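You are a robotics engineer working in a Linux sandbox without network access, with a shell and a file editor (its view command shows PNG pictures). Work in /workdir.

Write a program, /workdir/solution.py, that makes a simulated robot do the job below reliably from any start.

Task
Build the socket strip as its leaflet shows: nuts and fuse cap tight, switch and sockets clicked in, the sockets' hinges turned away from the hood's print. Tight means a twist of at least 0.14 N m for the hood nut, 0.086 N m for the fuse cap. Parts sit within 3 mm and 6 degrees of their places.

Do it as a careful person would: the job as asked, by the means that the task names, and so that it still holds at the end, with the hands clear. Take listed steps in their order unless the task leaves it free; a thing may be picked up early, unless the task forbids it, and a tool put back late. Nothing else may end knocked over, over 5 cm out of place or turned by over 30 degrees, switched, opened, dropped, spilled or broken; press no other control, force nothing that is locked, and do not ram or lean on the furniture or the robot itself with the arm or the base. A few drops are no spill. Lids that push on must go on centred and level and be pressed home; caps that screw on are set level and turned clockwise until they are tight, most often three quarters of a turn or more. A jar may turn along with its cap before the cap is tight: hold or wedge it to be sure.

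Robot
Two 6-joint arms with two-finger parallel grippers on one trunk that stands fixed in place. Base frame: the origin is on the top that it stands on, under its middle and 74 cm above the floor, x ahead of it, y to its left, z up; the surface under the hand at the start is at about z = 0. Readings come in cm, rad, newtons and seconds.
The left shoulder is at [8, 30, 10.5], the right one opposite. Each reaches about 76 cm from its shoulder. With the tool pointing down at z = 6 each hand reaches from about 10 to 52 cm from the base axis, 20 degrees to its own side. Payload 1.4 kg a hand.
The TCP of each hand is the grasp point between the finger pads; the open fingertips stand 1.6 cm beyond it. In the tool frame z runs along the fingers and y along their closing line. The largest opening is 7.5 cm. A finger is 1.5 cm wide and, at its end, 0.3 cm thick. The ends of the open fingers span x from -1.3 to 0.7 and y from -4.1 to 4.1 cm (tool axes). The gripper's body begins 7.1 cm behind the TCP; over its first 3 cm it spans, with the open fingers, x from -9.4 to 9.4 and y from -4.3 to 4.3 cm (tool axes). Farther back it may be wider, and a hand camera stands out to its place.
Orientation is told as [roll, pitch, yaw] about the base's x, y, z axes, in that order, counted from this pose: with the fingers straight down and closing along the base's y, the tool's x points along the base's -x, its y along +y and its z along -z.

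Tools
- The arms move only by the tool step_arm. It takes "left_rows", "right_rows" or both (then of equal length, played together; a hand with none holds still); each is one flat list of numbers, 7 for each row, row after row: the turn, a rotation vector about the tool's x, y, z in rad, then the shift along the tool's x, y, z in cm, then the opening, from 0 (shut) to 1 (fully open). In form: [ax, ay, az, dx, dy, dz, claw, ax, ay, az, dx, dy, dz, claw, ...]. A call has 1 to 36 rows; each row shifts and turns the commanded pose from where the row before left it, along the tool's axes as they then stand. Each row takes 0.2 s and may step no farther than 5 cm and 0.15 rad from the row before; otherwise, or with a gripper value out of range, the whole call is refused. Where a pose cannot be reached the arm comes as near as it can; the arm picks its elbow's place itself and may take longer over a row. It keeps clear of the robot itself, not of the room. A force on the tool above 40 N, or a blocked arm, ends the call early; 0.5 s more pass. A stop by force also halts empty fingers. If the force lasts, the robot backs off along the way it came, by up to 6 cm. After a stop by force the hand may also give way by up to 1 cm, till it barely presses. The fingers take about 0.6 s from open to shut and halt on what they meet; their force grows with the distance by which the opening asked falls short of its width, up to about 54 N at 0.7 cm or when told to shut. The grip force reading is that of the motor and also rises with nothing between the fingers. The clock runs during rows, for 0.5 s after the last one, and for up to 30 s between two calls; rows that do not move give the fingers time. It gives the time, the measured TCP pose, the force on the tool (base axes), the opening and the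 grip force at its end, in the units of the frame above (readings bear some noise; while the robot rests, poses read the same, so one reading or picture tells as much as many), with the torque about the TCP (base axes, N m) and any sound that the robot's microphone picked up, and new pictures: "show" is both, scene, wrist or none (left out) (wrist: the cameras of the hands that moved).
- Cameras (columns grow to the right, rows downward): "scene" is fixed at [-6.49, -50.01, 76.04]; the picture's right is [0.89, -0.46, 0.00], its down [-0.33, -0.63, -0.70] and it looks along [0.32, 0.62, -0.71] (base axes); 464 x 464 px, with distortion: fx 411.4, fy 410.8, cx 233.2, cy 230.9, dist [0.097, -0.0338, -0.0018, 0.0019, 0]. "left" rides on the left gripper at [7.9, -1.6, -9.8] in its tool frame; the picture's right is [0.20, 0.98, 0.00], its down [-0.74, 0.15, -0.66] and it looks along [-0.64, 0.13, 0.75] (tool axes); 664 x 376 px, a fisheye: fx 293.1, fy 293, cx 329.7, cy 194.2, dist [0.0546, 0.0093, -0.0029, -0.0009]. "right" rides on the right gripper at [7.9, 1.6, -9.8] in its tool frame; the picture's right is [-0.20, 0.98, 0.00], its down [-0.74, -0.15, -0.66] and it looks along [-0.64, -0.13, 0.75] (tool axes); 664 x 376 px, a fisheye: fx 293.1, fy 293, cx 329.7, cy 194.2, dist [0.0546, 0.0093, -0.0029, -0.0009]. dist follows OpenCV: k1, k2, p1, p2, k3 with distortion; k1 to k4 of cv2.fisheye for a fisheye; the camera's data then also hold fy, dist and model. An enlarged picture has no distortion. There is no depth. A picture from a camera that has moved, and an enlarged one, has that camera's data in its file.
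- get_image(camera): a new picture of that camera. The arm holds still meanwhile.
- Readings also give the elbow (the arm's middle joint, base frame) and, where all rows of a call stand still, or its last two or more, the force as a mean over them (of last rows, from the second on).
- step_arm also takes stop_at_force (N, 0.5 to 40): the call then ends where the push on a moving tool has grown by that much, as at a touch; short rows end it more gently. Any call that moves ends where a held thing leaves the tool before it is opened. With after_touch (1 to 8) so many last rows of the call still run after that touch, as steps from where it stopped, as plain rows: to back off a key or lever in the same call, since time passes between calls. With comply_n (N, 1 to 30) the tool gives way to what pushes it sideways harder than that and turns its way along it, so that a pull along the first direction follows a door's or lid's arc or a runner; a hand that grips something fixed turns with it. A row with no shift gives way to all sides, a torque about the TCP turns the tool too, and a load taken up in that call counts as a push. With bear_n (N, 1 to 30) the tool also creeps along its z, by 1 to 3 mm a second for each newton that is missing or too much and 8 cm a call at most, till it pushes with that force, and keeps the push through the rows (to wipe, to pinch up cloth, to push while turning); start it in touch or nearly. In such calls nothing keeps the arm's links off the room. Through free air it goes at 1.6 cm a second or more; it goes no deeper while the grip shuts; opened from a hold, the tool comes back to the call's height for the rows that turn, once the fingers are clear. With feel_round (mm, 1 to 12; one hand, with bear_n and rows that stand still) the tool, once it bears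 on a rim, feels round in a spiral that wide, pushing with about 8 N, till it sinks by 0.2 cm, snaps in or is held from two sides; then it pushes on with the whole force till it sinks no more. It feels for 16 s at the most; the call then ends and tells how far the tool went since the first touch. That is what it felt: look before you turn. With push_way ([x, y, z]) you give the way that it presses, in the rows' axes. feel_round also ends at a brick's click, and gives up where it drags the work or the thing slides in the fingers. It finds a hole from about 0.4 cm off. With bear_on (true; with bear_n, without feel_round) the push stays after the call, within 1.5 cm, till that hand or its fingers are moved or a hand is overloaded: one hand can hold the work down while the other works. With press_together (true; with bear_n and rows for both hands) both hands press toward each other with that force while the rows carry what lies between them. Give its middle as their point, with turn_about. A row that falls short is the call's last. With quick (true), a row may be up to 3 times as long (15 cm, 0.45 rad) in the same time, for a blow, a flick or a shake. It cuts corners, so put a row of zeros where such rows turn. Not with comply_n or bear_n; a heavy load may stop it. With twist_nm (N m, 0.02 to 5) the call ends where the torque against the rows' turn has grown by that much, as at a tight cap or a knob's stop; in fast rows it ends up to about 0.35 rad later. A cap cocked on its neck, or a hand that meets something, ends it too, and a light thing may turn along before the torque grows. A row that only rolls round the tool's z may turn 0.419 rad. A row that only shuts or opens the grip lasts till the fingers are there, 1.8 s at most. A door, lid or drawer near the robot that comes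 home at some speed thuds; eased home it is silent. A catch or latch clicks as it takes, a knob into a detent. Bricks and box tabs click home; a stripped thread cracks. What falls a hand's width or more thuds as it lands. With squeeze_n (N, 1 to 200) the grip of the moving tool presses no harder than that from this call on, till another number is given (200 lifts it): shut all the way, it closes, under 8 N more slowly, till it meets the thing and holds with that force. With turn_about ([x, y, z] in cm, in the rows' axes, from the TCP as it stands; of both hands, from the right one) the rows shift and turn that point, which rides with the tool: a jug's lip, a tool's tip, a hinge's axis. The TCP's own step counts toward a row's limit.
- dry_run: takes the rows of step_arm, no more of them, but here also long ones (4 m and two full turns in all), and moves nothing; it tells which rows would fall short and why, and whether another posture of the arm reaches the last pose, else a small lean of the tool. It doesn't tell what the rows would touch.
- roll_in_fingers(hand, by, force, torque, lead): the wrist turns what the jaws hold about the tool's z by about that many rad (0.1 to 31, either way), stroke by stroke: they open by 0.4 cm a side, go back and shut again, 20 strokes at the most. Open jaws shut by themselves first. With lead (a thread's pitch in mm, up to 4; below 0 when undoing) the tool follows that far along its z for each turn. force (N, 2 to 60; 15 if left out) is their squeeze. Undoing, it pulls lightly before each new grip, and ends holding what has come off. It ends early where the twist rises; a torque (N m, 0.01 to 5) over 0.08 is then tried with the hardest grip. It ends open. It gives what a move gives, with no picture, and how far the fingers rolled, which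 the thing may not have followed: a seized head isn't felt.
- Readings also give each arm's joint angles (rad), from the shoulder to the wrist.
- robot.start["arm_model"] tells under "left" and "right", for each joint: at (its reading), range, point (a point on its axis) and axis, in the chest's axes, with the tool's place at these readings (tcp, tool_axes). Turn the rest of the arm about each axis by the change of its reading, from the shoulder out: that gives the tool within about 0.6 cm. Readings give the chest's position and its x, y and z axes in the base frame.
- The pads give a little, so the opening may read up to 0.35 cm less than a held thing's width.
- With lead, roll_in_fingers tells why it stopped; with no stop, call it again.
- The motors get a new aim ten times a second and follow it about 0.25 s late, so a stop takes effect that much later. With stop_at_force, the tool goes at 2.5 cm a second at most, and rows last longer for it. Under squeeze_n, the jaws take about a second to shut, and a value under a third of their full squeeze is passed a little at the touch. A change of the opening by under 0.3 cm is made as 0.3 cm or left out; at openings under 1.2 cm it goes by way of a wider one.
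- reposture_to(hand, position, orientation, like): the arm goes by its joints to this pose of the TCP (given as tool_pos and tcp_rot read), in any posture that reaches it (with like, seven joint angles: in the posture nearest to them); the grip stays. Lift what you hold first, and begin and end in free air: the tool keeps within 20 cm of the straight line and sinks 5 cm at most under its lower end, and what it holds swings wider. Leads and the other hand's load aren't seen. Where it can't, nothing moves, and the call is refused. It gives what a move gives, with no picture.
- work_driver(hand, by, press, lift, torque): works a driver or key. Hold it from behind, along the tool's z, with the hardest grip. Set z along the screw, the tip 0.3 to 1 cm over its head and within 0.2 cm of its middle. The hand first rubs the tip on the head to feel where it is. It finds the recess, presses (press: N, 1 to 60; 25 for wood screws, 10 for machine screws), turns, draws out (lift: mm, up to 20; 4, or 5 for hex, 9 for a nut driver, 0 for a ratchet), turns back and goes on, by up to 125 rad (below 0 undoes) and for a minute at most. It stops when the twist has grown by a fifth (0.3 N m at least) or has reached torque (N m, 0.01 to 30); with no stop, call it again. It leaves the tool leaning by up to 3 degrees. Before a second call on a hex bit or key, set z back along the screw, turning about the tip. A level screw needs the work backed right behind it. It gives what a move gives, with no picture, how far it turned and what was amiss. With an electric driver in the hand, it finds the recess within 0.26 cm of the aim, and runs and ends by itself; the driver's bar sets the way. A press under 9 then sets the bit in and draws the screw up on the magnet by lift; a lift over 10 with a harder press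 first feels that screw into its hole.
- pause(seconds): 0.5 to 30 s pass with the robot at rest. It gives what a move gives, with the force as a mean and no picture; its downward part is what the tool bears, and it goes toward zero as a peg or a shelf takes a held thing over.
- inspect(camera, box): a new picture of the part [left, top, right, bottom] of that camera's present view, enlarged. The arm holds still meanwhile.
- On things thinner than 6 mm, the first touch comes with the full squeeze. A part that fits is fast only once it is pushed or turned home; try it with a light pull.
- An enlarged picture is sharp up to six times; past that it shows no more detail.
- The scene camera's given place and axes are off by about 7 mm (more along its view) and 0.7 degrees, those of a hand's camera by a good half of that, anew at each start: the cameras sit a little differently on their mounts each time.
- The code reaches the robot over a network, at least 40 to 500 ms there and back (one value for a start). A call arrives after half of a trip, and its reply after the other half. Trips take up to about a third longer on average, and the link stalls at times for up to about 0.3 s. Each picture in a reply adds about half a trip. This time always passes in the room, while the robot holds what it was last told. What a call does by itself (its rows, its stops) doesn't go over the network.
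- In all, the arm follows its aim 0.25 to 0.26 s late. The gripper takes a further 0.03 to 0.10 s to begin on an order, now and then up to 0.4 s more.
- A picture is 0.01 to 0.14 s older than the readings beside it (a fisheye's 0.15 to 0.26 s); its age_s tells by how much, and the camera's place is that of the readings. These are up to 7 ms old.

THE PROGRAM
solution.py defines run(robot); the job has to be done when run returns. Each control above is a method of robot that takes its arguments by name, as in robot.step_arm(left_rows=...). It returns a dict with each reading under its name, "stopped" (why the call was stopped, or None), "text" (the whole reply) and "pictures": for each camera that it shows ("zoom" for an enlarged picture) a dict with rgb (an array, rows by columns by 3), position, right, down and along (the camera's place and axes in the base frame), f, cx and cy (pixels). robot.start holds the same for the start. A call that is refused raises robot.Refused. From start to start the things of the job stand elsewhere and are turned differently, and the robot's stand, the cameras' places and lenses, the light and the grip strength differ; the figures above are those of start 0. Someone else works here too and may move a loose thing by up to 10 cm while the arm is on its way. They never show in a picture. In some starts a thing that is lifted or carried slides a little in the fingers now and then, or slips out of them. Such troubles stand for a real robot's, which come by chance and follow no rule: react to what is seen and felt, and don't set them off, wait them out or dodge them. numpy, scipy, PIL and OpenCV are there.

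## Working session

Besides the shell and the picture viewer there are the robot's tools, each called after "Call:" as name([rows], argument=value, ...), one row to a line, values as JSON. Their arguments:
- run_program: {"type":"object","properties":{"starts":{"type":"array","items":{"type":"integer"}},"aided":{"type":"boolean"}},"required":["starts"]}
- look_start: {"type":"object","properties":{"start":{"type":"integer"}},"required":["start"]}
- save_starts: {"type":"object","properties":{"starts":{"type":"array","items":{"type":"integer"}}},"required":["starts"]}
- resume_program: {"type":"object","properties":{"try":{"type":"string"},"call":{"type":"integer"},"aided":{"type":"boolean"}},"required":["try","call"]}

Start 0 reads:
t: 0.0
left_tool_pos: [39.65, 29.57, 12.03]
left_tcp_rot: [-0.007, 0.007, 0.002]
left_ft_force: [-0.4, -0.5, 0.5]
left_ft_torque: [0.02, -0.01, 0.0]
left_gripper_width: 7.5
left_grip_force: 0.1
left_joint angles: [0.009, 0.433, 0.0, 1.316, 1.4, 1.564, 0.01]
left_elbow: [19.09, 29.89, 34.51]
right_tool_pos: [39.67, -29.6, 12.44]
right_tcp_rot: [0.005, 0.017, -0.004]
right_ft_force: [0.5, 0.4, 0.3]
right_ft_torque: [-0.02, 0.0, 0.01]
right_gripper_width: 7.5
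right_grip_force: 0.1
right_joint angles: [0.009, 0.443, 0.0, 1.286, 1.428, 1.566, 0.01]
right_elbow: [19.31, -29.9, 34.29]
chest position: [-0.0, 0.01, 10.49]
chest axes: [[1.0, 0.0, 0.0], [0.0, 1.0, 0.0], [0.0, 0.0, 1.0]]
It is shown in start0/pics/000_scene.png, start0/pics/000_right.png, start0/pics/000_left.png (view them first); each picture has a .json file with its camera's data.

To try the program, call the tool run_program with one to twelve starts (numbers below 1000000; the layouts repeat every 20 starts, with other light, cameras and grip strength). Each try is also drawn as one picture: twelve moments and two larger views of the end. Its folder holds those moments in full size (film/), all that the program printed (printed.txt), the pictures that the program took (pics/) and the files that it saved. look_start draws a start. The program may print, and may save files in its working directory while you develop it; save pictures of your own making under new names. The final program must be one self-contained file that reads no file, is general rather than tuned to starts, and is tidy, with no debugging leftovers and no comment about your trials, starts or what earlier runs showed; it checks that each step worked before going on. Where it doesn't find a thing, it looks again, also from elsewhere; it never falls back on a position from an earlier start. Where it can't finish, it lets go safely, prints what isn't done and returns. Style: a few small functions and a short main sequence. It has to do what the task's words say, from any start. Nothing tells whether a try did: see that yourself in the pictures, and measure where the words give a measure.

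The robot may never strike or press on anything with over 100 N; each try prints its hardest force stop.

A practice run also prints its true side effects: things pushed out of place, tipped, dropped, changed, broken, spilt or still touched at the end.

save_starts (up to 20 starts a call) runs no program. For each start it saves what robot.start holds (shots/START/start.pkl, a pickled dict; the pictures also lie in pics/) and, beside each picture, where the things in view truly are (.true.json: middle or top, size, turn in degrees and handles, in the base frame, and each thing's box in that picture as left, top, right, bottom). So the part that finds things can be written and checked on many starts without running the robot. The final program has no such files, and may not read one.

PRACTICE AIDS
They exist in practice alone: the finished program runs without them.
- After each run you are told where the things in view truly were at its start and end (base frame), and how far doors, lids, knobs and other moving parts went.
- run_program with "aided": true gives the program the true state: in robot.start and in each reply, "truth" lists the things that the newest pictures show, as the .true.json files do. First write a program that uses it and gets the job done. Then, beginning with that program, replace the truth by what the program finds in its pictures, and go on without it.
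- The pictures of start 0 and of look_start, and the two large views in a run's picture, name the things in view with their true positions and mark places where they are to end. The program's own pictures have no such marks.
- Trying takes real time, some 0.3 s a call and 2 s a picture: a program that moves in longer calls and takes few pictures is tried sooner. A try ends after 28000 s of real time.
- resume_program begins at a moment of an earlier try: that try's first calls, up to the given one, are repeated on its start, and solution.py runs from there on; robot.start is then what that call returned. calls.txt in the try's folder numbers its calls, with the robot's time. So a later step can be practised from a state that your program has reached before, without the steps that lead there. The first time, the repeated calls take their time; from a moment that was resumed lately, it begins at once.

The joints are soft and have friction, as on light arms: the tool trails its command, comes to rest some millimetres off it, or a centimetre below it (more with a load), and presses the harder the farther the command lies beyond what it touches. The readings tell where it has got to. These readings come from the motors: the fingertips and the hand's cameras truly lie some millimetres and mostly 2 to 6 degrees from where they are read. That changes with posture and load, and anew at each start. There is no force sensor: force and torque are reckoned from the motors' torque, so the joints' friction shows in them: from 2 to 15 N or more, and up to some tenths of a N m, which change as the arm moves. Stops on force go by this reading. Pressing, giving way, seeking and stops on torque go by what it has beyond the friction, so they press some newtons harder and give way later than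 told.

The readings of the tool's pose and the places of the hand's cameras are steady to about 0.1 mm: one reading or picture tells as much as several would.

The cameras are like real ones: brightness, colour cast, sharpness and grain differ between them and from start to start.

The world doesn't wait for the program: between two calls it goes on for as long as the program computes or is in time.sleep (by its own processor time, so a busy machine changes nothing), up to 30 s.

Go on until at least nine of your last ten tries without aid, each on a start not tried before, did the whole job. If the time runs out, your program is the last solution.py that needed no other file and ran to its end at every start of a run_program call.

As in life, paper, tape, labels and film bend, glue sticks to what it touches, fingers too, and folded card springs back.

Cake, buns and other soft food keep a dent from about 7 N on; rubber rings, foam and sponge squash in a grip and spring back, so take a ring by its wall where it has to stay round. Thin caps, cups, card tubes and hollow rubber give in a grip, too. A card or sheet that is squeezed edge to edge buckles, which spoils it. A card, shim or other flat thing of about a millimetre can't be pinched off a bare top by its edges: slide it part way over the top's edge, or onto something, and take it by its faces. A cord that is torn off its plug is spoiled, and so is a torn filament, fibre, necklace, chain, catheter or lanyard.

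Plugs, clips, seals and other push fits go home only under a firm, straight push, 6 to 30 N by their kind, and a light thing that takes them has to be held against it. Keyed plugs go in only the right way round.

```bash
cd /workdir; ls -laR . | head -50; cat start0/pics/*.json | head -100; nproc; free -g; python3 -V
```

```text
.:
total 16
drwxr-xr-x  4 agent agent 4096 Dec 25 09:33 .
drwxr-xr-x 22 root  root  4096 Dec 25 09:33 ..
drwxr-xr-x  2 agent agent 4096 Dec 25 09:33 pics
drwxr-xr-x  3 agent agent 4096 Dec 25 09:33 start0

./pics:
total 8
drwxr-xr-x 2 agent agent 4096 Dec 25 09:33 .
drwxr-xr-x 4 agent agent 4096 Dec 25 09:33 ..

./start0:
total 12
drwxr-xr-x 3 agent agent 4096 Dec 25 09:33 .
drwxr-xr-x 4 agent agent 4096 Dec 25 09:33 ..
drwxr-xr-x 2 agent agent 4096 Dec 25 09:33 pics

./start0/pics:
total 1024
drwxr-xr-x 2 agent agent   4096 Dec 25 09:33 .
drwxr-xr-x 3 agent agent   4096 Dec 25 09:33 ..
-rw-r--r-- 1 agent agent    270 Jan  1  1970 000_left.json
-rw-r--r-- 1 agent agent 368938 Jan  1  1970 000_left.png
-rw-r--r-- 1 agent agent    274 Jan  1  1970 000_right.json
-rw-r--r-- 1 agent agent 317826 Jan  1  1970 000_right.png
-rw-r--r-- 1 agent agent    274 Jan  1  1970 000_scene.json
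-rw-r--r-- 1 agent agent 333190 Jan  1  1970 000_scene.png
{"position": [31.97, 27.94, 21.8], "right": [-0.2038, 0.979, -0.0041], "down": [0.7444, 0.1577, 0.6488], "along": [0.6358, 0.1293, -0.761], "f": 293.1, "cx": 329.7, "cy": 194.2, "fy": 293.0, "dist": [0.0546, 0.0093, -0.0029, -0.0009], "model": "fisheye", "age_s": 0.207}{"position": [32.01, -27.95, 22.26], "right": [0.2074, 0.9783, 0.0019], "down": [0.7497, -0.1601, 0.6421], "along": [0.6285, -0.1317, -0.7666], "f": 293.1, "cx": 329.7, "cy": 194.2, "fy": 293.0, "dist": [0.0546, 0.0093, -0.0029, -0.0009], "model": "fisheye", "age_s": 0.254}{"position": [-6.49, -50.01, 76.04], "right": [0.8895, -0.4569, 0.0], "down": [-0.3255, -0.6337, -0.7018], "along": [0.3206, 0.6243, -0.7124], "f": 411.4, "cx": 233.2, "cy": 230.9, "fy": 410.8, "dist": [0.097, -0.0338, -0.0018, 0.0019, 0], "model": "radial", "age_s": 0.091}2
               total        used        free      shared  buff/cache   available
Mem:               3           0           3           0           0           3
Swap:              0           0           0
Python 3.13.15
```

View /workdir/start0/pics/000_scene.png

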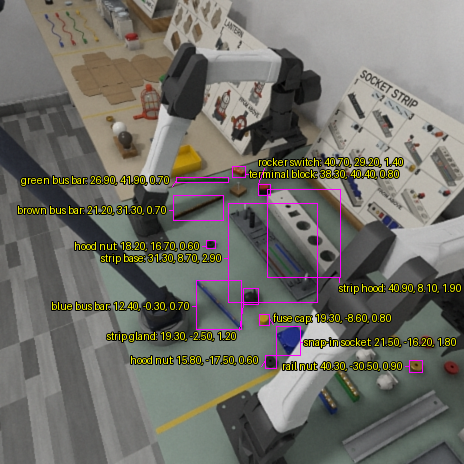

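View /workdir/start0/pics/000_right.png

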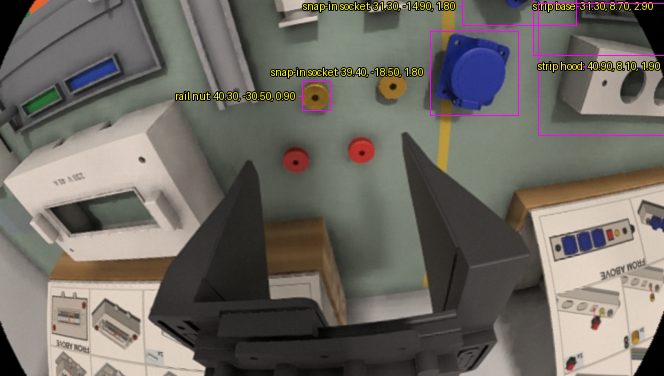

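View /workdir/start0/pics/000_left.png

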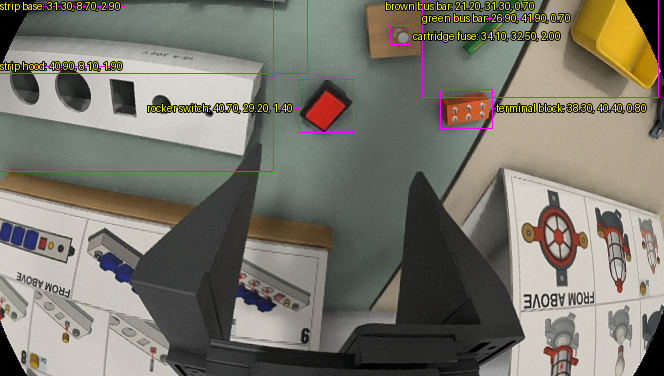

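Call:
save_starts(starts=[0,1,2,3,4,5,6,7,8,9,10,11,12,13,14,15,16,17,18,19])

```text
shots/0: start.pkl, pics/000_scene.true.json, pics/000_right.true.json, pics/000_left.true.json
shots/1: start.pkl, pics/000_scene.true.json, pics/000_right.true.json, pics/000_left.true.json
shots/2: start.pkl, pics/000_scene.true.json, pics/000_right.true.json, pics/000_left.true.json
shots/3: start.pkl, pics/000_scene.true.json, pics/000_right.true.json, pics/000_left.true.json
shots/4: start.pkl, pics/000_scene.true.json, pics/000_right.true.json, pics/000_left.true.json
shots/5: start.pkl, pics/000_scene.true.json, pics/000_right.true.json, pics/000_left.true.json
shots/6: start.pkl, pics/000_scene.true.json, pics/000_right.true.json, pics/000_left.true.json
shots/7: start.pkl, pics/000_scene.true.json, pics/000_right.true.json, pics/000_left.true.json
shots/8: start.pkl, pics/000_scene.true.json, pics/000_right.true.json, pics/000_left.true.json
shots/9: start.pkl, pics/000_scene.true.json, pics/000_right.true.json, pics/000_left.true.json
shots/10: start.pkl, pics/000_scene.true.json, pics/000_right.true.json, pics/000_left.true.json
shots/11: start.pkl, pics/000_scene.true.json, pics/000_right.true.json, pics/000_left.true.json
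shots/12: start.pkl, pics/000_scene.true.json, pics/000_right.true.json, pics/000_left.true.json
shots/13: start.pkl, pics/000_scene.true.json, pics/000_right.true.json, pics/000_left.true.json
shots/14: start.pkl, pics/000_scene.true.json, pics/000_right.true.json, pics/000_left.true.json
shots/15: start.pkl, pics/000_scene.true.json, pics/000_right.true.json, pics/000_left.true.json
shots/16: start.pkl, pics/000_scene.true.json, pics/000_right.true.json, pics/000_left.true.json
shots/17: start.pkl, pics/000_scene.true.json, pics/000_right.true.json, pics/000_left.true.json
shots/18: start.pkl, pics/000_scene.true.json, pics/000_right.true.json, pics/000_left.true.json
shots/19: start.pkl, pics/000_scene.true.json, pics/000_right.true.json, pics/000_left.true.json
```

Call:
look_start(start=1)

```text
t: 0.0
left_tool_pos: [39.71, 29.53, 12.1]
left_tcp_rot: [-0.009, 0.005, 0.002]
left_ft_force: [-0.2, -0.5, 0.4]
left_ft_torque: [-0.02, -0.01, -0.01]
left_gripper_width: 7.5
left_grip_force: 0.1
left_joint angles: [0.009, 0.433, 0.0, 1.312, 1.401, 1.562, 0.01]
left_elbow: [19.11, 29.91, 34.5]
right_tool_pos: [39.62, -29.51, 12.4]
right_tcp_rot: [0.009, 0.019, 0.0]
right_ft_force: [-0.2, 0.3, -0.3]
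right_ft_torque: [0.02, 0.02, -0.03]
right_gripper_width: 7.5
right_grip_force: 0.1
right_joint angles: [0.009, 0.443, 0.0, 1.288, 1.428, 1.562, 0.009]
right_elbow: [19.31, -29.89, 34.28]
chest position: [0.01, 0.0, 10.51]
chest axes: [[1.0, 0.0, 0.0], [0.0, 1.0, 0.0], [0.0, 0.0, 1.0]]
pictures: runs/002_start1/pics/000_scene.png, runs/002_start1/pics/000_right.png, runs/002_start1/pics/000_left.png
```

```bash
cd /workdir; ls shots/0 shots/0/pics; cat shots/0/pics/000_scene.true.json; echo; python3 -c "
import pickle
d=pickle.load(open('shots/0/start.pkl','rb'))
for k,v in d.items():
    if k=='pictures':
        for c,p in v.items(): print(c,{a:(b.shape if hasattr(b,'shape') and a=='rgb' else b) for a,b in p.items()})
    else: print(k,repr(v))
"; pip list 2>/dev/null
```

```text
shots/0:
pics
start.pkl

shots/0/pics:
000_left.json
000_left.png
000_left.true.json
000_right.json
000_right.png
000_right.true.json
000_scene.json
000_scene.png
000_scene.true.json
{"time_s": 0.0, "things": [{"name": "strip base", "centre": [31.3, 8.7, 2.9], "size": [32.3, 6.7, 5.8], "yaw": -88.0, "tilt": 0, "foot_top_z": [0.0, 5.8], "box": [228, 203, 317, 302]}, {"name": "brown bus bar", "centre": [21.2, 31.3, 0.7], "size": [15.6, 0.6, 1.4], "yaw": 8.0, "tilt": 0, "foot_top_z": [0.0, 1.4], "box": [173, 195, 223, 220]}, {"name": "green bus bar", "centre": [26.9, 41.9, 0.7], "size": [15.6, 0.6, 1.4], "yaw": 155.0, "tilt": 0, "foot_top_z": [0.0, 1.4], "box": [176, 177, 228, 182]}, {"name": "blue bus bar", "centre": [12.4, -0.3, 0.7], "size": [15.6, 0.6, 1.4], "yaw": -77.0, "tilt": 0, "foot_top_z": [0.0, 1.4], "box": [196, 280, 241, 329]}, {"name": "terminal block", "centre": [38.3, 40.4, 0.8], "size": [1.8, 3.8, 1.5], "yaw": 26.0, "tilt": 0, "foot_top_z": [0.0, 1.5], "box": [232, 166, 245, 177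]}, {"name": "strip gland", "centre": [19.3, -2.5, 1.2], "size": [2.8, 2.9, 2.4], "yaw": -101.0, "tilt": 0, "foot_top_z": [0.0, 2.4], "box": [243, 288, 258, 304]}, {"name": "strip hood", "centre": [40.9, 8.1, 1.9], "size": [31.6, 6.0, 3.8], "yaw": -93.0, "tilt": 0, "foot_top_z": [0.0, 3.8], "box": [267, 189, 340, 277]}, {"name": "cartridge fuse", "centre": [34.1, 32.5, 2.0], "size": [0.6, 0.6, 3.2], "yaw": -70.0, "tilt": 0, "foot_top_z": [0.4, 3.6]}, {"name": "hood nut", "centre": [15.8, -17.5, 0.6], "size": [2.2, 2.1, 1.2], "yaw": 98.0, "tilt": 0, "foot_top_z": [0.0, 1.2], "box": [265, 355, 276, 368]}, {"name": "hood nut", "centre": [18.2, 16.7, 0.6], "size": [2.2, 2.1, 1.2], "yaw": -29.0, "tilt": 0, "foot_top_z": [0.0, 1.2], "box": [206, 240, 215, 248]}, {"name": "snap-in socket", "centre": [21.5, -16.2, 1.8], "size": [5.0, 5.2, 3.7], "yaw": 88.0, "tilt": 0, "foot_top_z": [0.0, 3.7], "box": [276, 326, 300, 355]}, {"name": "snap-in socket", "centre": [31.3, -14.9, 1.8], "size": [5.0, 5.2, 3.7], "yaw": 122.0, "tilt": 0, "foot_top_z": [0.0, 3.7]}, {"name": "snap-in socket", "centre": [39.4, -18.5, 1.8], "size": [5.0, 5.2, 3.7], "yaw": -104.0, "tilt": 0, "foot_top_z": [0.0, 3.7]}, {"name": "rocker switch", "centre": [40.7, 29.2, 1.4], "size": [2.5, 3.3, 2.7], "yaw": -117.0, "tilt": 0, "foot_top_z": [0.0, 2.7], "box": [258, 184, 270, 195]}, {"name": "fuse cap", "centre": [19.3, -8.6, 0.8], "size": [2.0, 1.9, 1.6], "yaw": -79.0, "tilt": 0, "foot_top_z": [0.0, 1.6], "box": [259, 314, 269, 325]}, {"name": "rail nut", "centre": [40.3, -30.5, 0.9], "size": [2.2, 2.1, 1.7], "yaw": -90.0, "tilt": 0, "foot_top_z": [0.0, 1.7], "box": [409, 360, 422, 372]}]}
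stopped None
text 't: 0.0\nleft_tool_pos: [39.65, 29.57, 12.03]\nleft_tcp_rot: [-0.007, 0.007, 0.002]\nleft_ft_force: [-0.4, -0.5, 0.5]\nleft_ft_torque: [0.02, -0.01, 0.0]\nleft_gripper_width: 7.5\nleft_grip_force: 0.1\nleft_joint angles: [0.009, 0.433, 0.0, 1.316, 1.4, 1.564, 0.01]\nleft_elbow: [19.09, 29.89, 34.51]\nright_tool_pos: [39.67, -29.6, 12.44]\nright_tcp_rot: [0.005, 0.017, -0.004]\nright_ft_force: [0.5, 0.4, 0.3]\nright_ft_torque: [-0.02, 0.0, 0.01]\nright_gripper_width: 7.5\nright_grip_force: 0.1\nright_joint angles: [0.009, 0.443, 0.0, 1.286, 1.428, 1.566, 0.01]\nright_elbow: [19.31, -29.9, 34.29]\nchest position: [-0.0, 0.01, 10.49]\nchest axes: [[1.0, 0.0, 0.0], [0.0, 1.0, 0.0], [0.0, 0.0, 1.0]]'
t 0.0
left_tool_pos [39.65, 29.57, 12.03]
left_tcp_rot [-0.007, 0.007, 0.002]
left_ft_force [-0.4, -0.5, 0.5]
left_ft_torque [0.02, -0.01, 0.0]
left_gripper_width 7.5
left_grip_force 0.1
left_joint angles [0.009, 0.433, 0.0, 1.316, 1.4, 1.564, 0.01]
left_elbow [19.09, 29.89, 34.51]
right_tool_pos [39.67, -29.6, 12.44]
right_tcp_rot [0.005, 0.017, -0.004]
right_ft_force [0.5, 0.4, 0.3]
right_ft_torque [-0.02, 0.0, 0.01]
right_gripper_width 7.5
right_grip_force 0.1
right_joint angles [0.009, 0.443, 0.0, 1.286, 1.428, 1.566, 0.01]
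right_elbow [19.31, -29.9, 34.29]
chest position [-0.0, 0.01, 10.49]
chest axes [[1.0, 0.0, 0.0], [0.0, 1.0, 0.0], [0.0, 0.0, 1.0]]
scene {'position': array([ -6.49, -50.01,  76.04]), 'right': array([ 0.8895, -0.4569,  0.    ]), 'down': array([-0.3255, -0.6337, -0.7018]), 'along': array([ 0.3206,  0.6243, -0.7124]), 'f': 411.4, 'cx': 233.2, 'cy': 230.9, 'fy': 410.8, 'dist': array([ 0.097 , -0.0338, -0.0018,  0.0019,  0.    ]), 'model': 'radial', 'age_s': 0.091, 'rgb': (464, 464, 3)}
right {'position': array([ 32.01, -27.95,  22.26]), 'right': array([0.2074, 0.9783, 0.0019]), 'down': array([ 0.7497, -0.1601,  0.6421]), 'along': array([ 0.6285, -0.1317, -0.7666]), 'f': 293.1, 'cx': 329.7, 'cy': 194.2, 'fy': 293.0, 'dist': array([ 0.0546,  0.0093, -0.0029, -0.0009]), 'model': 'fisheye', 'age_s': 0.254, 'rgb': (376, 664, 3)}
left {'position': array([31.97, 27.94, 21.8 ]), 'right': array([-0.2038,  0.979 , -0.0041]), 'down': array([0.7444, 0.1577, 0.6488]), 'along': array([ 0.6358,  0.1293, -0.761 ]), 'f': 293.1, 'cx': 329.7, 'cy': 194.2, 'fy': 293.0, 'dist': array([ 0.0546,  0.0093, -0.0029, -0.0009]), 'model': 'fisheye', 'age_s': 0.207, 'rgb': (376, 664, 3)}
arm_model {'left': {'at': [0.0082, 0.43249, 0.0, 1.31685, 1.4001, 1.56416, 0.01012], 'range': [[-2.58309, 3.01942], [-1.53589, 2.05949], [0.0, 0.0], [0.03491, 3.05433], [-1.53589, 1.53589], [0.03491, 3.10669], [-2.05949, 2.05949]], 'point': [[6.0, 30.0, -4.09], [8.0, 29.98, 0.0], [8.0, 29.98, 0.0], [19.06, 29.89, 23.97], [44.24, 29.68, 25.53], [48.13, 29.65, 18.1], [44.15, 29.66, 14.6]], 'axis': [[0.0, 0.0, -1.0], [0.0082, 1.0, 0.0], [0.0, 0.0, 0.0], [0.0082, 1.0, 0.0], [0.0082, 1.0, 0.0], [0.9999, -0.0082, -0.0078], [0.0078, 0.0066, 0.9999]], 'slides': [False, False, False, False, False, False, False], 'tcp': [39.65, 29.57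, 1.53], 'tool_axes': [[-1.0, -0.0019, 0.0078], [-0.0019, 1.0, -0.0066], [-0.0078, -0.0066, -0.9999]]}, 'right': {'at': [0.0082, 0.44349, 0.0, 1.28701, 1.42785, 1.56539, 0.01117], 'range': [[-2.58309, 3.01942], [-1.53589, 2.05949], [0.0, 0.0], [0.03491, 3.05433], [-1.53589, 1.53589], [0.03491, 3.10669], [-2.05949, 2.05949]], 'point': [[6.0, -30.0, -4.09], [8.0, -29.98, 0.0], [8.0, -29.98, 0.0], [19.33, -29.89, 23.85], [44.47, -29.68, 25.88], [48.3, -29.66, 18.41], [44.29, -29.67, 14.95]], 'axis': [[0.0, 0.0, 1.0], [-0.0081, 1.0, 0.0], [0.0, 0.0, 0.0], [-0.0081, 1.0, 0.0], [-0.0081, 1.0, 0.0], [-0.9998, -0.0081, 0.0166], [-0.0167, 0.0053, -0.9998]], 'slides': [False, False, False, False, False, False, False], 'tcp': [39.67, -29.59, 1.93], 'tool_axes': [[-0.9999, 0.003, 0.0167], [0.0031, 1.0, 0.0052], [-0.0167, 0.0053, -0.9998]]}}
```

View /workdir/runs/002_start1/pics/000_scene.png

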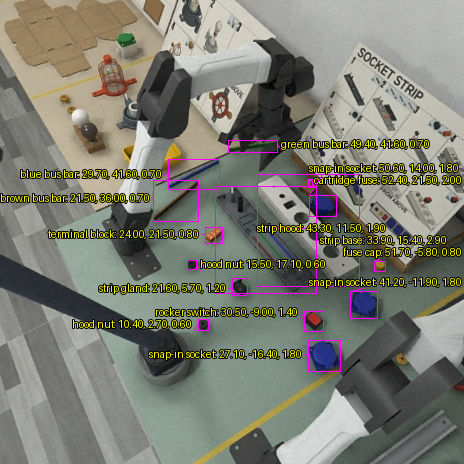

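```bash
cd /workdir; python3 -c "
import numpy, scipy, cv2, PIL; print(numpy.__version__, scipy.__version__, cv2.__version__, PIL.__version__)
"; python3 -c "import matplotlib" ; python3 -c "import torch"; python3 -c "import sklearn"; python3 -c "import mujoco"; which gcc g++ cc
cat > solution.py <<'E'
def run(robot):
    r=robot.inspect(camera="scene", box=[335,35,464,164])
    print({k:(v.shape if k=='rgb' else v) for k,v in r['pictures']['zoom'].items()})
    robot.inspect(camera="scene", box=[315,100,464,260])
    for b in ([345,45,425,125],[385,60,464,140],[325,100,405,180],[385,120,464,200],[315,140,395,220],[380,180,460,260],[200,170,280,250],[260,230,340,310]):
        robot.inspect(camera="scene", box=b)
    print(r['text'])
E
python3 - <<'E'
import json
for s in range(20):
    th={}
    for c in ('scene','left','right'):
        for t in json.load(open(f'/workdir/shots/{s}/pics/000_{c}.true.json'))['things']:
            th[(t['name'],tuple(t['centre']))]=t
    print(s, '; '.join(f"{k[0].replace('strip ','').replace(' bus bar','').replace('snap-in ','')} {k[1][0]:.0f},{k[1][1]:.0f},{t['yaw']:.0f}" for k,t in sorted(th.items())))
E
```

```text
2.3.5 1.16.1 4.12.0 12.3.0
0 blue 12,-0,-77; brown 21,31,8; cartridge fuse 34,32,-70; fuse cap 19,-9,-79; green 27,42,155; hood nut 16,-18,98; hood nut 18,17,-29; rail nut 40,-30,-90; rocker switch 41,29,-117; socket 22,-16,88; socket 31,-15,122; socket 39,-18,-104; base 31,9,-88; gland 19,-2,-101; hood 41,8,-93; terminal block 38,40,26
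1 blue 30,42,-176; brown 22,36,18; cartridge fuse 52,22,-77; fuse cap 52,-6,-51; green 49,42,160; hood nut 10,3,-179; hood nut 16,17,116; rail nut 40,-30,-90; rocker switch 30,-9,12; socket 27,-16,-16; socket 41,-12,130; socket 51,14,14; base 34,15,-88; gland 22,6,4; hood 43,12,-90; terminal block 24,22,105
2 blue 30,33,-3; brown 29,36,4; cartridge fuse 51,35,-88; fuse cap 25,-17,140; green 46,43,-178; hood nut 41,-13,-101; hood nut 53,-11,116; rail nut 40,-30,-90; rocker switch 21,11,124; socket 12,3,-52; socket 15,-7,-42; socket 34,-12,22; base 34,15,-96; gland 20,18,-22; hood 47,12,81; terminal block 22,24,75
3 blue 40,40,174; brown 18,44,-2; cartridge fuse 32,45,-99; cover nut 46,-24,-90; fuse cap 10,-1,-109; green 18,38,174; hood nut 16,21,15; hood nut 33,-2,57; rail nut 40,-20,-90; rocker switch 23,20,-73; socket 18,9,-19; socket 24,-5,-88; socket 51,-7,-151; base 33,19,-86; gland 49,45,42; hood 45,18,-78
4 blue 29,40,1; brown 28,44,-4; cartridge fuse 41,45,-91; fuse cap 54,13,-38; green 53,40,-93; hood nut 19,-7,-107; hood nut 50,1,76; rail nut 40,-20,-90; rocker switch 10,44,-172; socket 16,4,177; socket 25,0,76; socket 40,-8,71; base 32,22,-103; gland 48,44,-70; hood 45,21,-89; terminal block 52,26,-65
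5 blue 54,13,91; brown 27,35,22; cartridge fuse 46,31,-85; fuse cap 19,22,51; green 54,38,92; hood nut 22,-17,30; hood nut 24,14,106; rail nut 40,-30,-90; rocker switch 26,-12,78; socket 13,-8,77; socket 33,-14,74; socket 51,-15,-39; base 33,12,-96; gland 18,7,61; hood 45,11,-86; terminal block 29,43,63
6 blue 29,32,14; brown 28,38,-1; cartridge fuse 52,28,-108; fuse cap 21,-4,26; green 39,41,88; hood nut 16,7,-82; hood nut 20,11,-116; rail nut 40,-30,-90; rocker switch 21,24,-131; socket 15,-15,106; socket 23,-12,94; socket 39,-13,83; base 32,11,-87; gland 22,6,-63; hood 44,10,-87; terminal block 16,35,-38
7 blue 21,34,13; brown 36,41,-119; cartridge fuse 44,31,-100; fuse cap 47,-11,-54; green 49,40,13; hood nut 18,4,54; hood nut 20,13,119; rail nut 40,-30,-90; rocker switch 16,-13,53; socket 2,-12,-110; socket 39,-10,-167; socket 53,-18,68; base 32,13,-96; gland 22,20,58; hood 44,11,-89; terminal block 13,-5,-16
8 blue 23,51,-5; breaker box cover 45,-34,-90; brown 32,56,8; cartridge fuse 44,53,-88; fuse cap 18,32,5; green 29,60,0; hood nut 18,-1,-118; hood nut 46,4,142; rocker switch 38,64,-108; socket 13,8,-140; socket 22,15,84; socket 38,7,-174; base 33,30,-90; gland 16,26,17; hood 48,31,-90; terminal block 14,42,116
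9 blue 30,52,4; breaker box cover 45,-34,-90; brown 36,62,108; cartridge fuse 44,50,-78; fuse cap 33,9,-81; green 13,49,81; hood nut 12,23,19; hood nut 23,42,-72; rocker switch 18,24,132; socket 14,6,-166; socket 22,33,90; socket 23,6,-55; base 34,32,-95; gland 46,60,39; hood 46,26,-97; terminal block 12,37,-1
10 blue 32,30,-4; brown 22,35,2; cartridge fuse 52,28,-102; fuse cap 25,11,64; green 26,40,0; hood nut 20,13,169; hood nut 24,-21,-102; rail nut 40,-30,-90; rocker switch 21,24,-112; socket 16,-12,33; socket 23,4,105; socket 35,-18,-109; base 32,12,-90; gland 46,30,177; hood 46,6,-98; terminal block 16,8,13
11 blue 15,24,111; brown 29,44,-180; cartridge fuse 43,34,-90; fuse cap 24,-4,126; green 25,39,-175; hood nut 47,-7,80; hood nut 52,-5,167; rail nut 40,-30,-90; rocker switch 50,10,123; socket 13,-8,-177; socket 17,-16,-119; socket 40,-17,152; base 32,12,-90; gland 48,41,104; hood 43,12,-90; terminal block 35,33,133
12 blue 17,53,-71; breaker box cover 45,-34,-90; brown 29,56,0; cartridge fuse 42,51,-104; fuse cap 47,12,152; green 43,60,-6; hood nut 53,28,-160; hood nut 54,19,-82; rocker switch 12,6,-91; socket 14,20,-178; socket 18,32,159; socket 31,7,-105; base 31,28,106; gland 10,45,-16; hood 43,32,-90; terminal block 30,51,32
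13 blue 52,49,98; breaker box cover 45,-34,-90; brown 31,60,-178; cartridge fuse 44,53,-119; fuse cap 23,38,143; green 13,50,-121; hood nut 15,31,-69; hood nut 52,26,173; rocker switch 23,44,-31; socket 23,14,80; socket 35,8,-78; socket 46,6,-148; base 33,30,-87; gland 16,25,-63; hood 43,30,-88; terminal block 30,50,175
14 blue 30,31,-5; brown 20,37,17; cartridge fuse 42,36,-86; fuse cap 24,26,-55; green 18,7,-104; hood nut 13,3,-46; hood nut 52,4,-86; rail nut 40,-30,-90; rocker switch 13,12,-85; socket 25,-20,174; socket 29,-12,-110; socket 44,-16,129; base 33,12,-88; gland 35,37,-4; hood 45,11,-86; terminal block 25,15,161
15 blue 25,43,175; brown 12,42,102; cartridge fuse 42,43,-60; fuse cap 29,0,-30; green 36,50,12; hood nut 21,9,43; hood nut 44,-2,110; rail nut 40,-20,-90; rocker switch 25,-7,-20; socket 13,3,-22; socket 23,1,88; socket 37,-3,-94; base 31,21,-78; gland 51,42,177; hood 46,18,-101; terminal block 18,14,-124
16 blue 39,41,-3; brown 22,33,-21; cartridge fuse 43,34,-97; fuse cap 44,-16,-16; green 41,38,-176; hood nut 10,16,95; hood nut 15,4,-54; rail nut 40,-30,-90; rocker switch 24,-7,-40; socket 22,7,-106; socket 26,-14,-3; socket 36,-16,-74; base 31,12,-91; gland 23,23,-38; hood 43,12,-100; terminal block 52,8,120
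17 blue 18,36,-106; brown 30,45,-10; cartridge fuse 43,38,-67; cover nut 46,-24,-90; fuse cap 17,-6,87; green 31,49,0; hood nut 18,6,-31; rail nut 40,-20,-90; rocker switch 25,32,-129; socket 26,0,164; socket 35,-7,-94; socket 49,-9,-112; base 34,22,-90; gland 23,22,14; hood 46,16,85; terminal block 25,15,86
18 blue 14,17,-80; brown 29,33,179; cartridge fuse 47,35,-65; fuse cap 20,-1,-61; green 22,38,174; hood nut 18,-8,87; hood nut 47,-21,-104; rail nut 40,-30,-90; rocker switch 8,-2,158; socket 26,-16,-31; socket 39,-14,29; socket 52,-14,-176; base 32,12,-90; gland 14,-1,-133; hood 47,10,-86; terminal block 24,13,111
19 blue 5,16,154; brown 23,31,-3; cartridge fuse 47,28,-73; fuse cap 20,10,-175; green 26,35,0; hood nut 8,-1,-134; hood nut 15,19,-85; rail nut 35,-30,-90; rocker switch 41,26,100; socket 16,-14,-93; socket 18,-22,177; socket 45,-18,146; base 27,6,-90; gland 46,4,111; hood 38,6,-90; terminal block 17,0,-137Traceback (most recent call last):
  File "<string>", line 1, in <module>
    import matplotlib
ModuleNotFoundError: No module named 'matplotlib'
Traceback (most recent call last):
  File "<string>", line 1, in <module>
    import torch
ModuleNotFoundError: No module named 'torch'
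Traceback (most recent call last):
  File "<string>", line 1, in <module>
    import sklearn
ModuleNotFoundError: No module named 'sklearn'
which: no gcc in (/usr/local/sbin:/usr/local/bin:/usr/sbin:/usr/bin:/sbin:/bin)
which: no g++ in (/usr/local/sbin:/usr/local/bin:/usr/sbin:/usr/bin:/sbin:/bin)
which: no cc in (/usr/local/sbin:/usr/local/bin:/usr/sbin:/usr/bin:/sbin:/bin)
```

Call:
run_program(starts=[1])

```text
start 1: the program ran to its end; ended at 4 s after 10 calls; force stops 0; side effects: none; picture: runs/003_start1/film.png
truly, at the start (base frame, cm): strip base middle [33.9, 15.4, 2.9], turned -88.0 degrees; brown bus bar middle [21.5, 36.0, 0.7], turned 18.0 degrees; green bus bar middle [49.4, 41.6, 0.7], turned 160.0 degrees; blue bus bar middle [29.7, 41.6, 0.7], turned -176.0 degrees; terminal block middle [24.0, 21.5, 0.8], turned 105.0 degrees; strip gland middle [21.6, 5.7, 1.2], turned 4.0 degrees; strip hood middle [43.3, 11.5, 1.9], turned -90.0 degrees; cartridge fuse middle [52.4, 21.5, 2.0], turned -77.0 degrees; hood nut middle [10.4, 2.7, 0.6], turned -179.0 degrees; hood nut middle [15.5, 17.1, 0.6], turned 116.0 degrees; snap-in socket middle [41.2, -11.9, 1.8], turned 130.0 degrees; snap-in socket middle [27.1, -16.4, 1.8], turned -16.0 degrees; snap-in socket middle [50.6, 14.0, 1.8], turned 14.0 degrees; rocker switch middle [30.5, -9.0, 1.4], turned 12.0 degrees; fuse cap middle [51.7, -5.8, 0.8], turned -51.0 degrees; rail nut middle [40.3, -30.5, 0.9], turned -90.0 degrees
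truly, at the end (base frame, cm): strip base middle [33.9, 15.4, 2.9], turned -88.0 degrees; brown bus bar middle [21.5, 36.0, 0.7], turned 18.0 degrees; green bus bar middle [49.4, 41.6, 0.7], turned 160.0 degrees; blue bus bar middle [29.7, 41.6, 0.7], turned -176.0 degrees; terminal block middle [24.0, 21.5, 0.8], turned 105.0 degrees; strip gland middle [21.6, 5.7, 1.2], turned 4.0 degrees; strip hood middle [43.3, 11.5, 1.9], turned -90.0 degrees; cartridge fuse middle [52.4, 21.5, 2.0], turned -77.0 degrees; hood nut middle [10.4, 2.7, 0.6], turned -179.0 degrees; hood nut middle [15.5, 17.1, 0.6], turned 116.0 degrees; snap-in socket middle [41.2, -11.9, 1.8], turned 130.0 degrees; snap-in socket middle [27.1, -16.4, 1.8], turned -16.0 degrees; snap-in socket middle [50.6, 14.0, 1.8], turned 14.0 degrees; rocker switch middle [30.5, -9.0, 1.4], turned 12.0 degrees; fuse cap middle [51.7, -5.8, 0.8], turned -51.0 degrees; rail nut middle [40.3, -30.5, 0.9], turned -90.0 degrees
{'position': array([ -6.66, -36.57,  93.51]), 'right': array([ 0.8493, -0.5279,  0.    ]), 'down': array([-0.4285, -0.6894, -0.584 ]), 'along': array([ 0.3083,  0.496 , -0.8118]), 'f': 1719.9, 'cx': -362.6, 'cy': 702.7, 'age_s': 0.126, 'rgb': (464, 464, 3)}
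3.66 times; it has an f, cx and cy of its own
```

```bash
cd /workdir; ls -R runs/003_start1; cat runs/003_start1/calls.txt; python3 - <<'E'
from PIL import Image
import glob
fs=sorted(glob.glob('runs/003_start1/pics/*zoom*.png'))
print(fs)
ims=[Image.open(f) for f in fs]
W=Image.new('RGB',(464*3,464*2))
for i,im in enumerate(ims[2:8]): W.paste(im,((i%2)*464,0) if 0 else ((i//2)*464,(i%2)*464))
W.save('/tmp/a.png')
E
```

```text
runs/003_start1:
calls.txt
film
film.png
pics
printed.txt
solution.py

runs/003_start1/film:
00_0s.png
01_0s.png
02_0s.png
03_0s.png
04_0s.png
05_0s.png
06_4s.png
07_4s.png
08_4s.png
09_4s.png
10_4s.png
11_4s.png

runs/003_start1/pics:
000_left.json
000_left.png
000_right.json
000_right.png
000_scene.json
000_scene.png
001_zoom.json
001_zoom.png
002_zoom.json
002_zoom.png
003_zoom.json
003_zoom.png
004_zoom.json
004_zoom.png
005_zoom.json
005_zoom.png
006_zoom.json
006_zoom.png
007_zoom.json
007_zoom.png
008_zoom.json
008_zoom.png
009_zoom.json
009_zoom.png
010_zoom.json
010_zoom.png
1 0.2 s inspect
2 0.5 s inspect
3 0.9 s inspect
4 1.2 s inspect
5 1.6 s inspect
6 1.9 s inspect
7 2.2 s inspect
8 2.6 s inspect
9 3.0 s inspect
10 3.4 s inspect
['runs/003_start1/pics/001_zoom.png', 'runs/003_start1/pics/002_zoom.png', 'runs/003_start1/pics/003_zoom.png', 'runs/003_start1/pics/004_zoom.png', 'runs/003_start1/pics/005_zoom.png', 'runs/003_start1/pics/006_zoom.png', 'runs/003_start1/pics/007_zoom.png', 'runs/003_start1/pics/008_zoom.png', 'runs/003_start1/pics/009_zoom.png', 'runs/003_start1/pics/010_zoom.png']
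```

View /tmp/a.png

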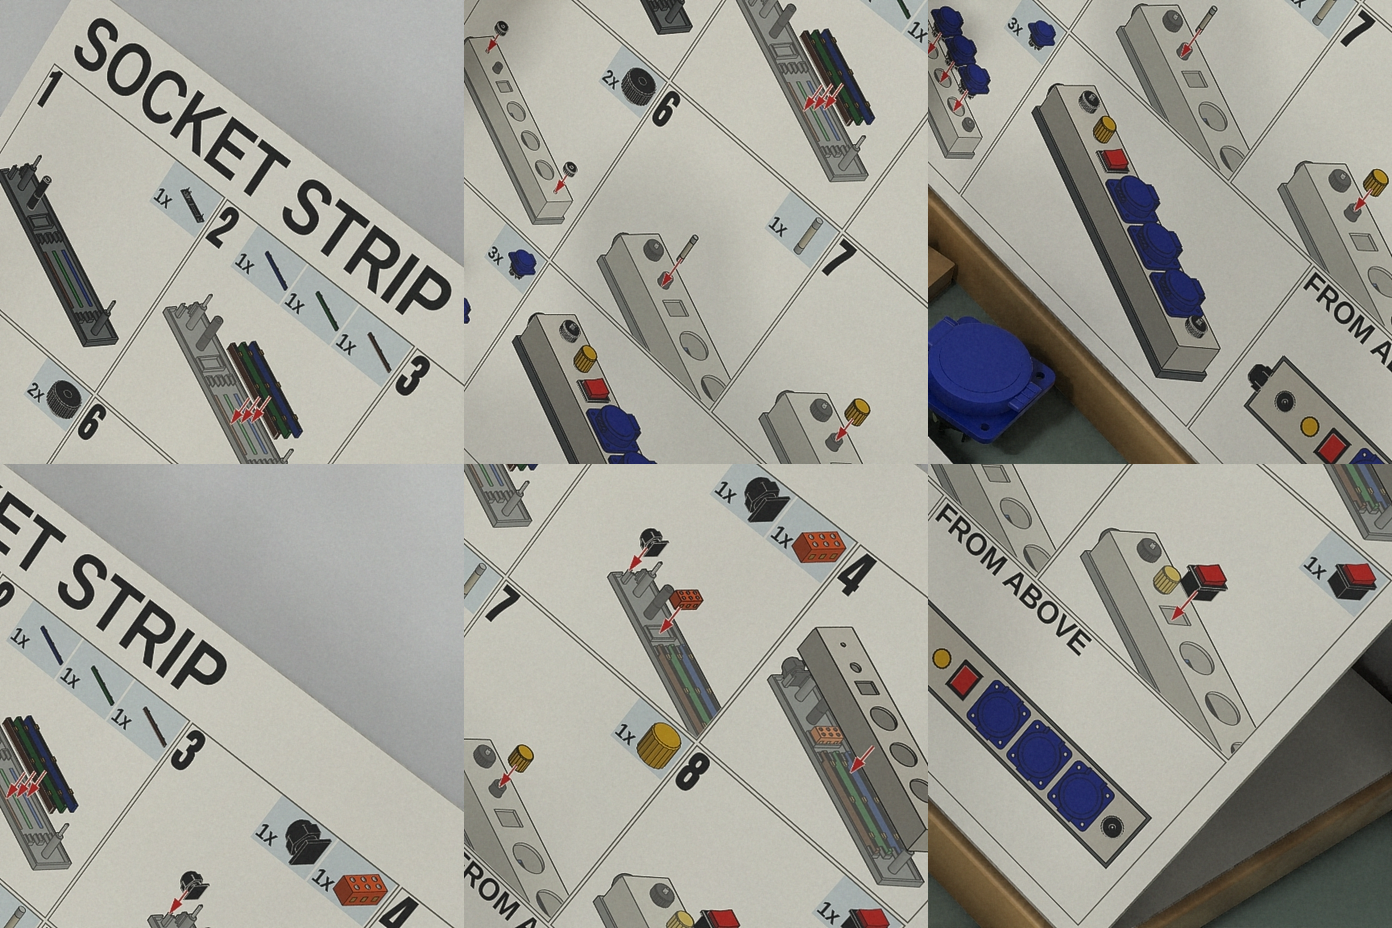

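```bash
cd /workdir; python3 - <<'E'
from PIL import Image
import glob,pickle
fs=sorted(glob.glob('runs/003_start1/pics/*zoom*.png'))
ims=[Image.open(f) for f in fs]
W=Image.new('RGB',(464*4,464*2))
for i,k in enumerate([8,9]): W.paste(ims[k].resize((928,928),Image.LANCZOS),(i*928,0))
W.save('/tmp/a.png')
W=Image.new('RGB',(464*4,464*3))
for i,s in enumerate([0,2,3,4,7,8,9,12,13,15,17,19]):
    d=pickle.load(open(f'shots/{s}/start.pkl','rb'))
    W.paste(Image.fromarray(d['pictures']['scene']['rgb']).resize((464,464)),((i%4)*464,(i//4)*464))
W.save('/tmp/b.png')
for s in range(20):
    d=pickle.load(open(f'shots/{s}/start.pkl','rb'))
    p=d['pictures']['scene']; print(s,p['position'],p['along'],p['f'],p['rgb'].shape,d['pictures']['left']['f'],d['pictures']['left']['rgb'].shape,d['left_tool_pos'],d['right_tool_pos'],d['chest position'])
E
```

```text
0 [ -6.49 -50.01  76.04] [ 0.3206  0.6243 -0.7124] 411.4 (464, 464, 3) 293.1 (376, 664, 3) [39.65, 29.57, 12.03] [39.67, -29.6, 12.44] [-0.0, 0.01, 10.49]
1 [ -6.66 -36.57  93.51] [ 0.3083  0.496  -0.8118] 469.6 (464, 464, 3) 293.1 (376, 664, 3) [39.71, 29.53, 12.1] [39.62, -29.51, 12.4] [0.01, 0.0, 10.51]
2 [-11.07 -34.19  87.11] [ 0.3955  0.4826 -0.7814] 510.5 (464, 464, 3) 293.1 (376, 664, 3) [39.8, 29.59, 12.8] [39.73, -29.56, 12.4] [0.01, -0.01, 10.48]
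3 [  1.05  23.88 137.59] [ 0.2181 -0.0775 -0.9729] 613.8 (464, 464, 3) 293.1 (376, 664, 3) [39.63, 29.52, 12.17] [39.67, -29.55, 12.43] [-0.0, 0.02, 10.49]
4 [ -4.61  29.03 139.01] [ 0.2478 -0.096  -0.964 ] 613.8 (464, 464, 3) 293.1 (376, 664, 3) [39.59, 29.55, 12.09] [39.71, -29.57, 12.42] [0.01, -0.01, 10.49]
5 [-23.79 -47.88  71.85] [ 0.5634  0.5482 -0.6181] 472.7 (464, 464, 3) 293.1 (376, 664, 3) [39.6, 29.52, 12.09] [39.81, -29.56, 12.44] [0.01, -0.0, 10.51]
6 [-13.87 -39.87  83.28] [ 0.4051  0.5135 -0.7565] 521.7 (464, 464, 3) 293.1 (376, 664, 3) [39.27, 29.52, 12.35] [39.22, -29.58, 12.6] [-0.01, -0.01, 10.5]
7 [ -1.03 -45.29  83.92] [ 0.2544  0.5668 -0.7836] 454.2 (464, 464, 3) 293.1 (376, 664, 3) [39.63, 29.54, 11.44] [39.77, -29.56, 12.87] [-0.01, 0.0, 10.5]
8 [-33.29 -39.24  64.68] [ 0.5508  0.6498 -0.5238] 497.3 (464, 464, 3) 293.1 (376, 664, 3) [18.94, 62.87, 11.96] [39.66, -29.58, 12.44] [-0.02, 0.02, 10.49]
9 [-12.74 -39.3   88.38] [ 0.36    0.6125 -0.7038] 613.8 (464, 464, 3) 293.1 (376, 664, 3) [18.94, 62.82, 11.87] [39.66, -29.6, 12.42] [0.0, -0.0, 10.5]
10 [ -2.36 -43.94  79.64] [ 0.3052  0.5903 -0.7473] 458.4 (464, 464, 3) 293.1 (376, 664, 3) [39.57, 29.61, 12.07] [39.69, -29.52, 12.41] [0.01, 0.0, 10.5]
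11 [-28.03 -43.66  72.45] [ 0.5009  0.5839 -0.6389] 461.4 (464, 464, 3) 293.1 (376, 664, 3) [39.58, 29.6, 11.88] [39.78, -29.48, 12.53] [-0.01, -0.0, 10.49]
12 [-11.32 -34.01  94.93] [ 0.3613  0.5291 -0.7678] 613.8 (464, 464, 3) 293.1 (376, 664, 3) [39.8, 29.6, 10.56] [39.24, -29.59, 12.88] [0.03, -0.02, 10.53]
13 [-10.02 -28.77  88.94] [ 0.4151  0.5778 -0.7027] 612.4 (464, 464, 3) 293.1 (376, 664, 3) [19.07, 62.77, 11.92] [39.64, -29.55, 12.45] [0.01, 0.01, 10.5]
14 [ -8.11 -32.08  85.96] [ 0.3732  0.4665 -0.8019] 492.4 (464, 464, 3) 293.1 (376, 664, 3) [39.2, 29.57, 12.3] [39.72, -29.62, 12.42] [-0.01, 0.02, 10.5]
15 [-12.69 -45.63  73.77] [ 0.3867  0.669  -0.6347] 515.9 (464, 464, 3) 293.1 (376, 664, 3) [15.98, 53.91, 12.23] [39.73, -29.56, 12.44] [-0.0, 0.01, 10.49]
16 [-22.73 -38.96  81.06] [ 0.5071  0.5207 -0.6868] 567.6 (464, 464, 3) 293.1 (376, 664, 3) [39.75, 29.53, 11.88] [39.75, -29.61, 12.45] [0.01, 0.01, 10.49]
17 [-33.91  92.3   89.78] [ 0.4875 -0.5918 -0.642 ] 613.8 (464, 464, 3) 293.1 (376, 664, 3) [39.7, 29.54, 12.16] [39.74, -29.53, 12.44] [-0.0, 0.01, 10.51]
18 [-20.57 -39.73  78.46] [ 0.455   0.5603 -0.6921] 461.2 (464, 464, 3) 293.1 (376, 664, 3) [39.7, 29.53, 11.77] [39.83, -29.57, 12.37] [0.0, 0.0, 10.52]
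19 [ -9.02  -8.5  102.24] [ 0.3866  0.1339 -0.9125] 613.8 (464, 464, 3) 293.1 (376, 664, 3) [39.71, 29.53, 12.59] [39.26, -29.6, 12.65] [-0.01, -0.01, 10.51]
```

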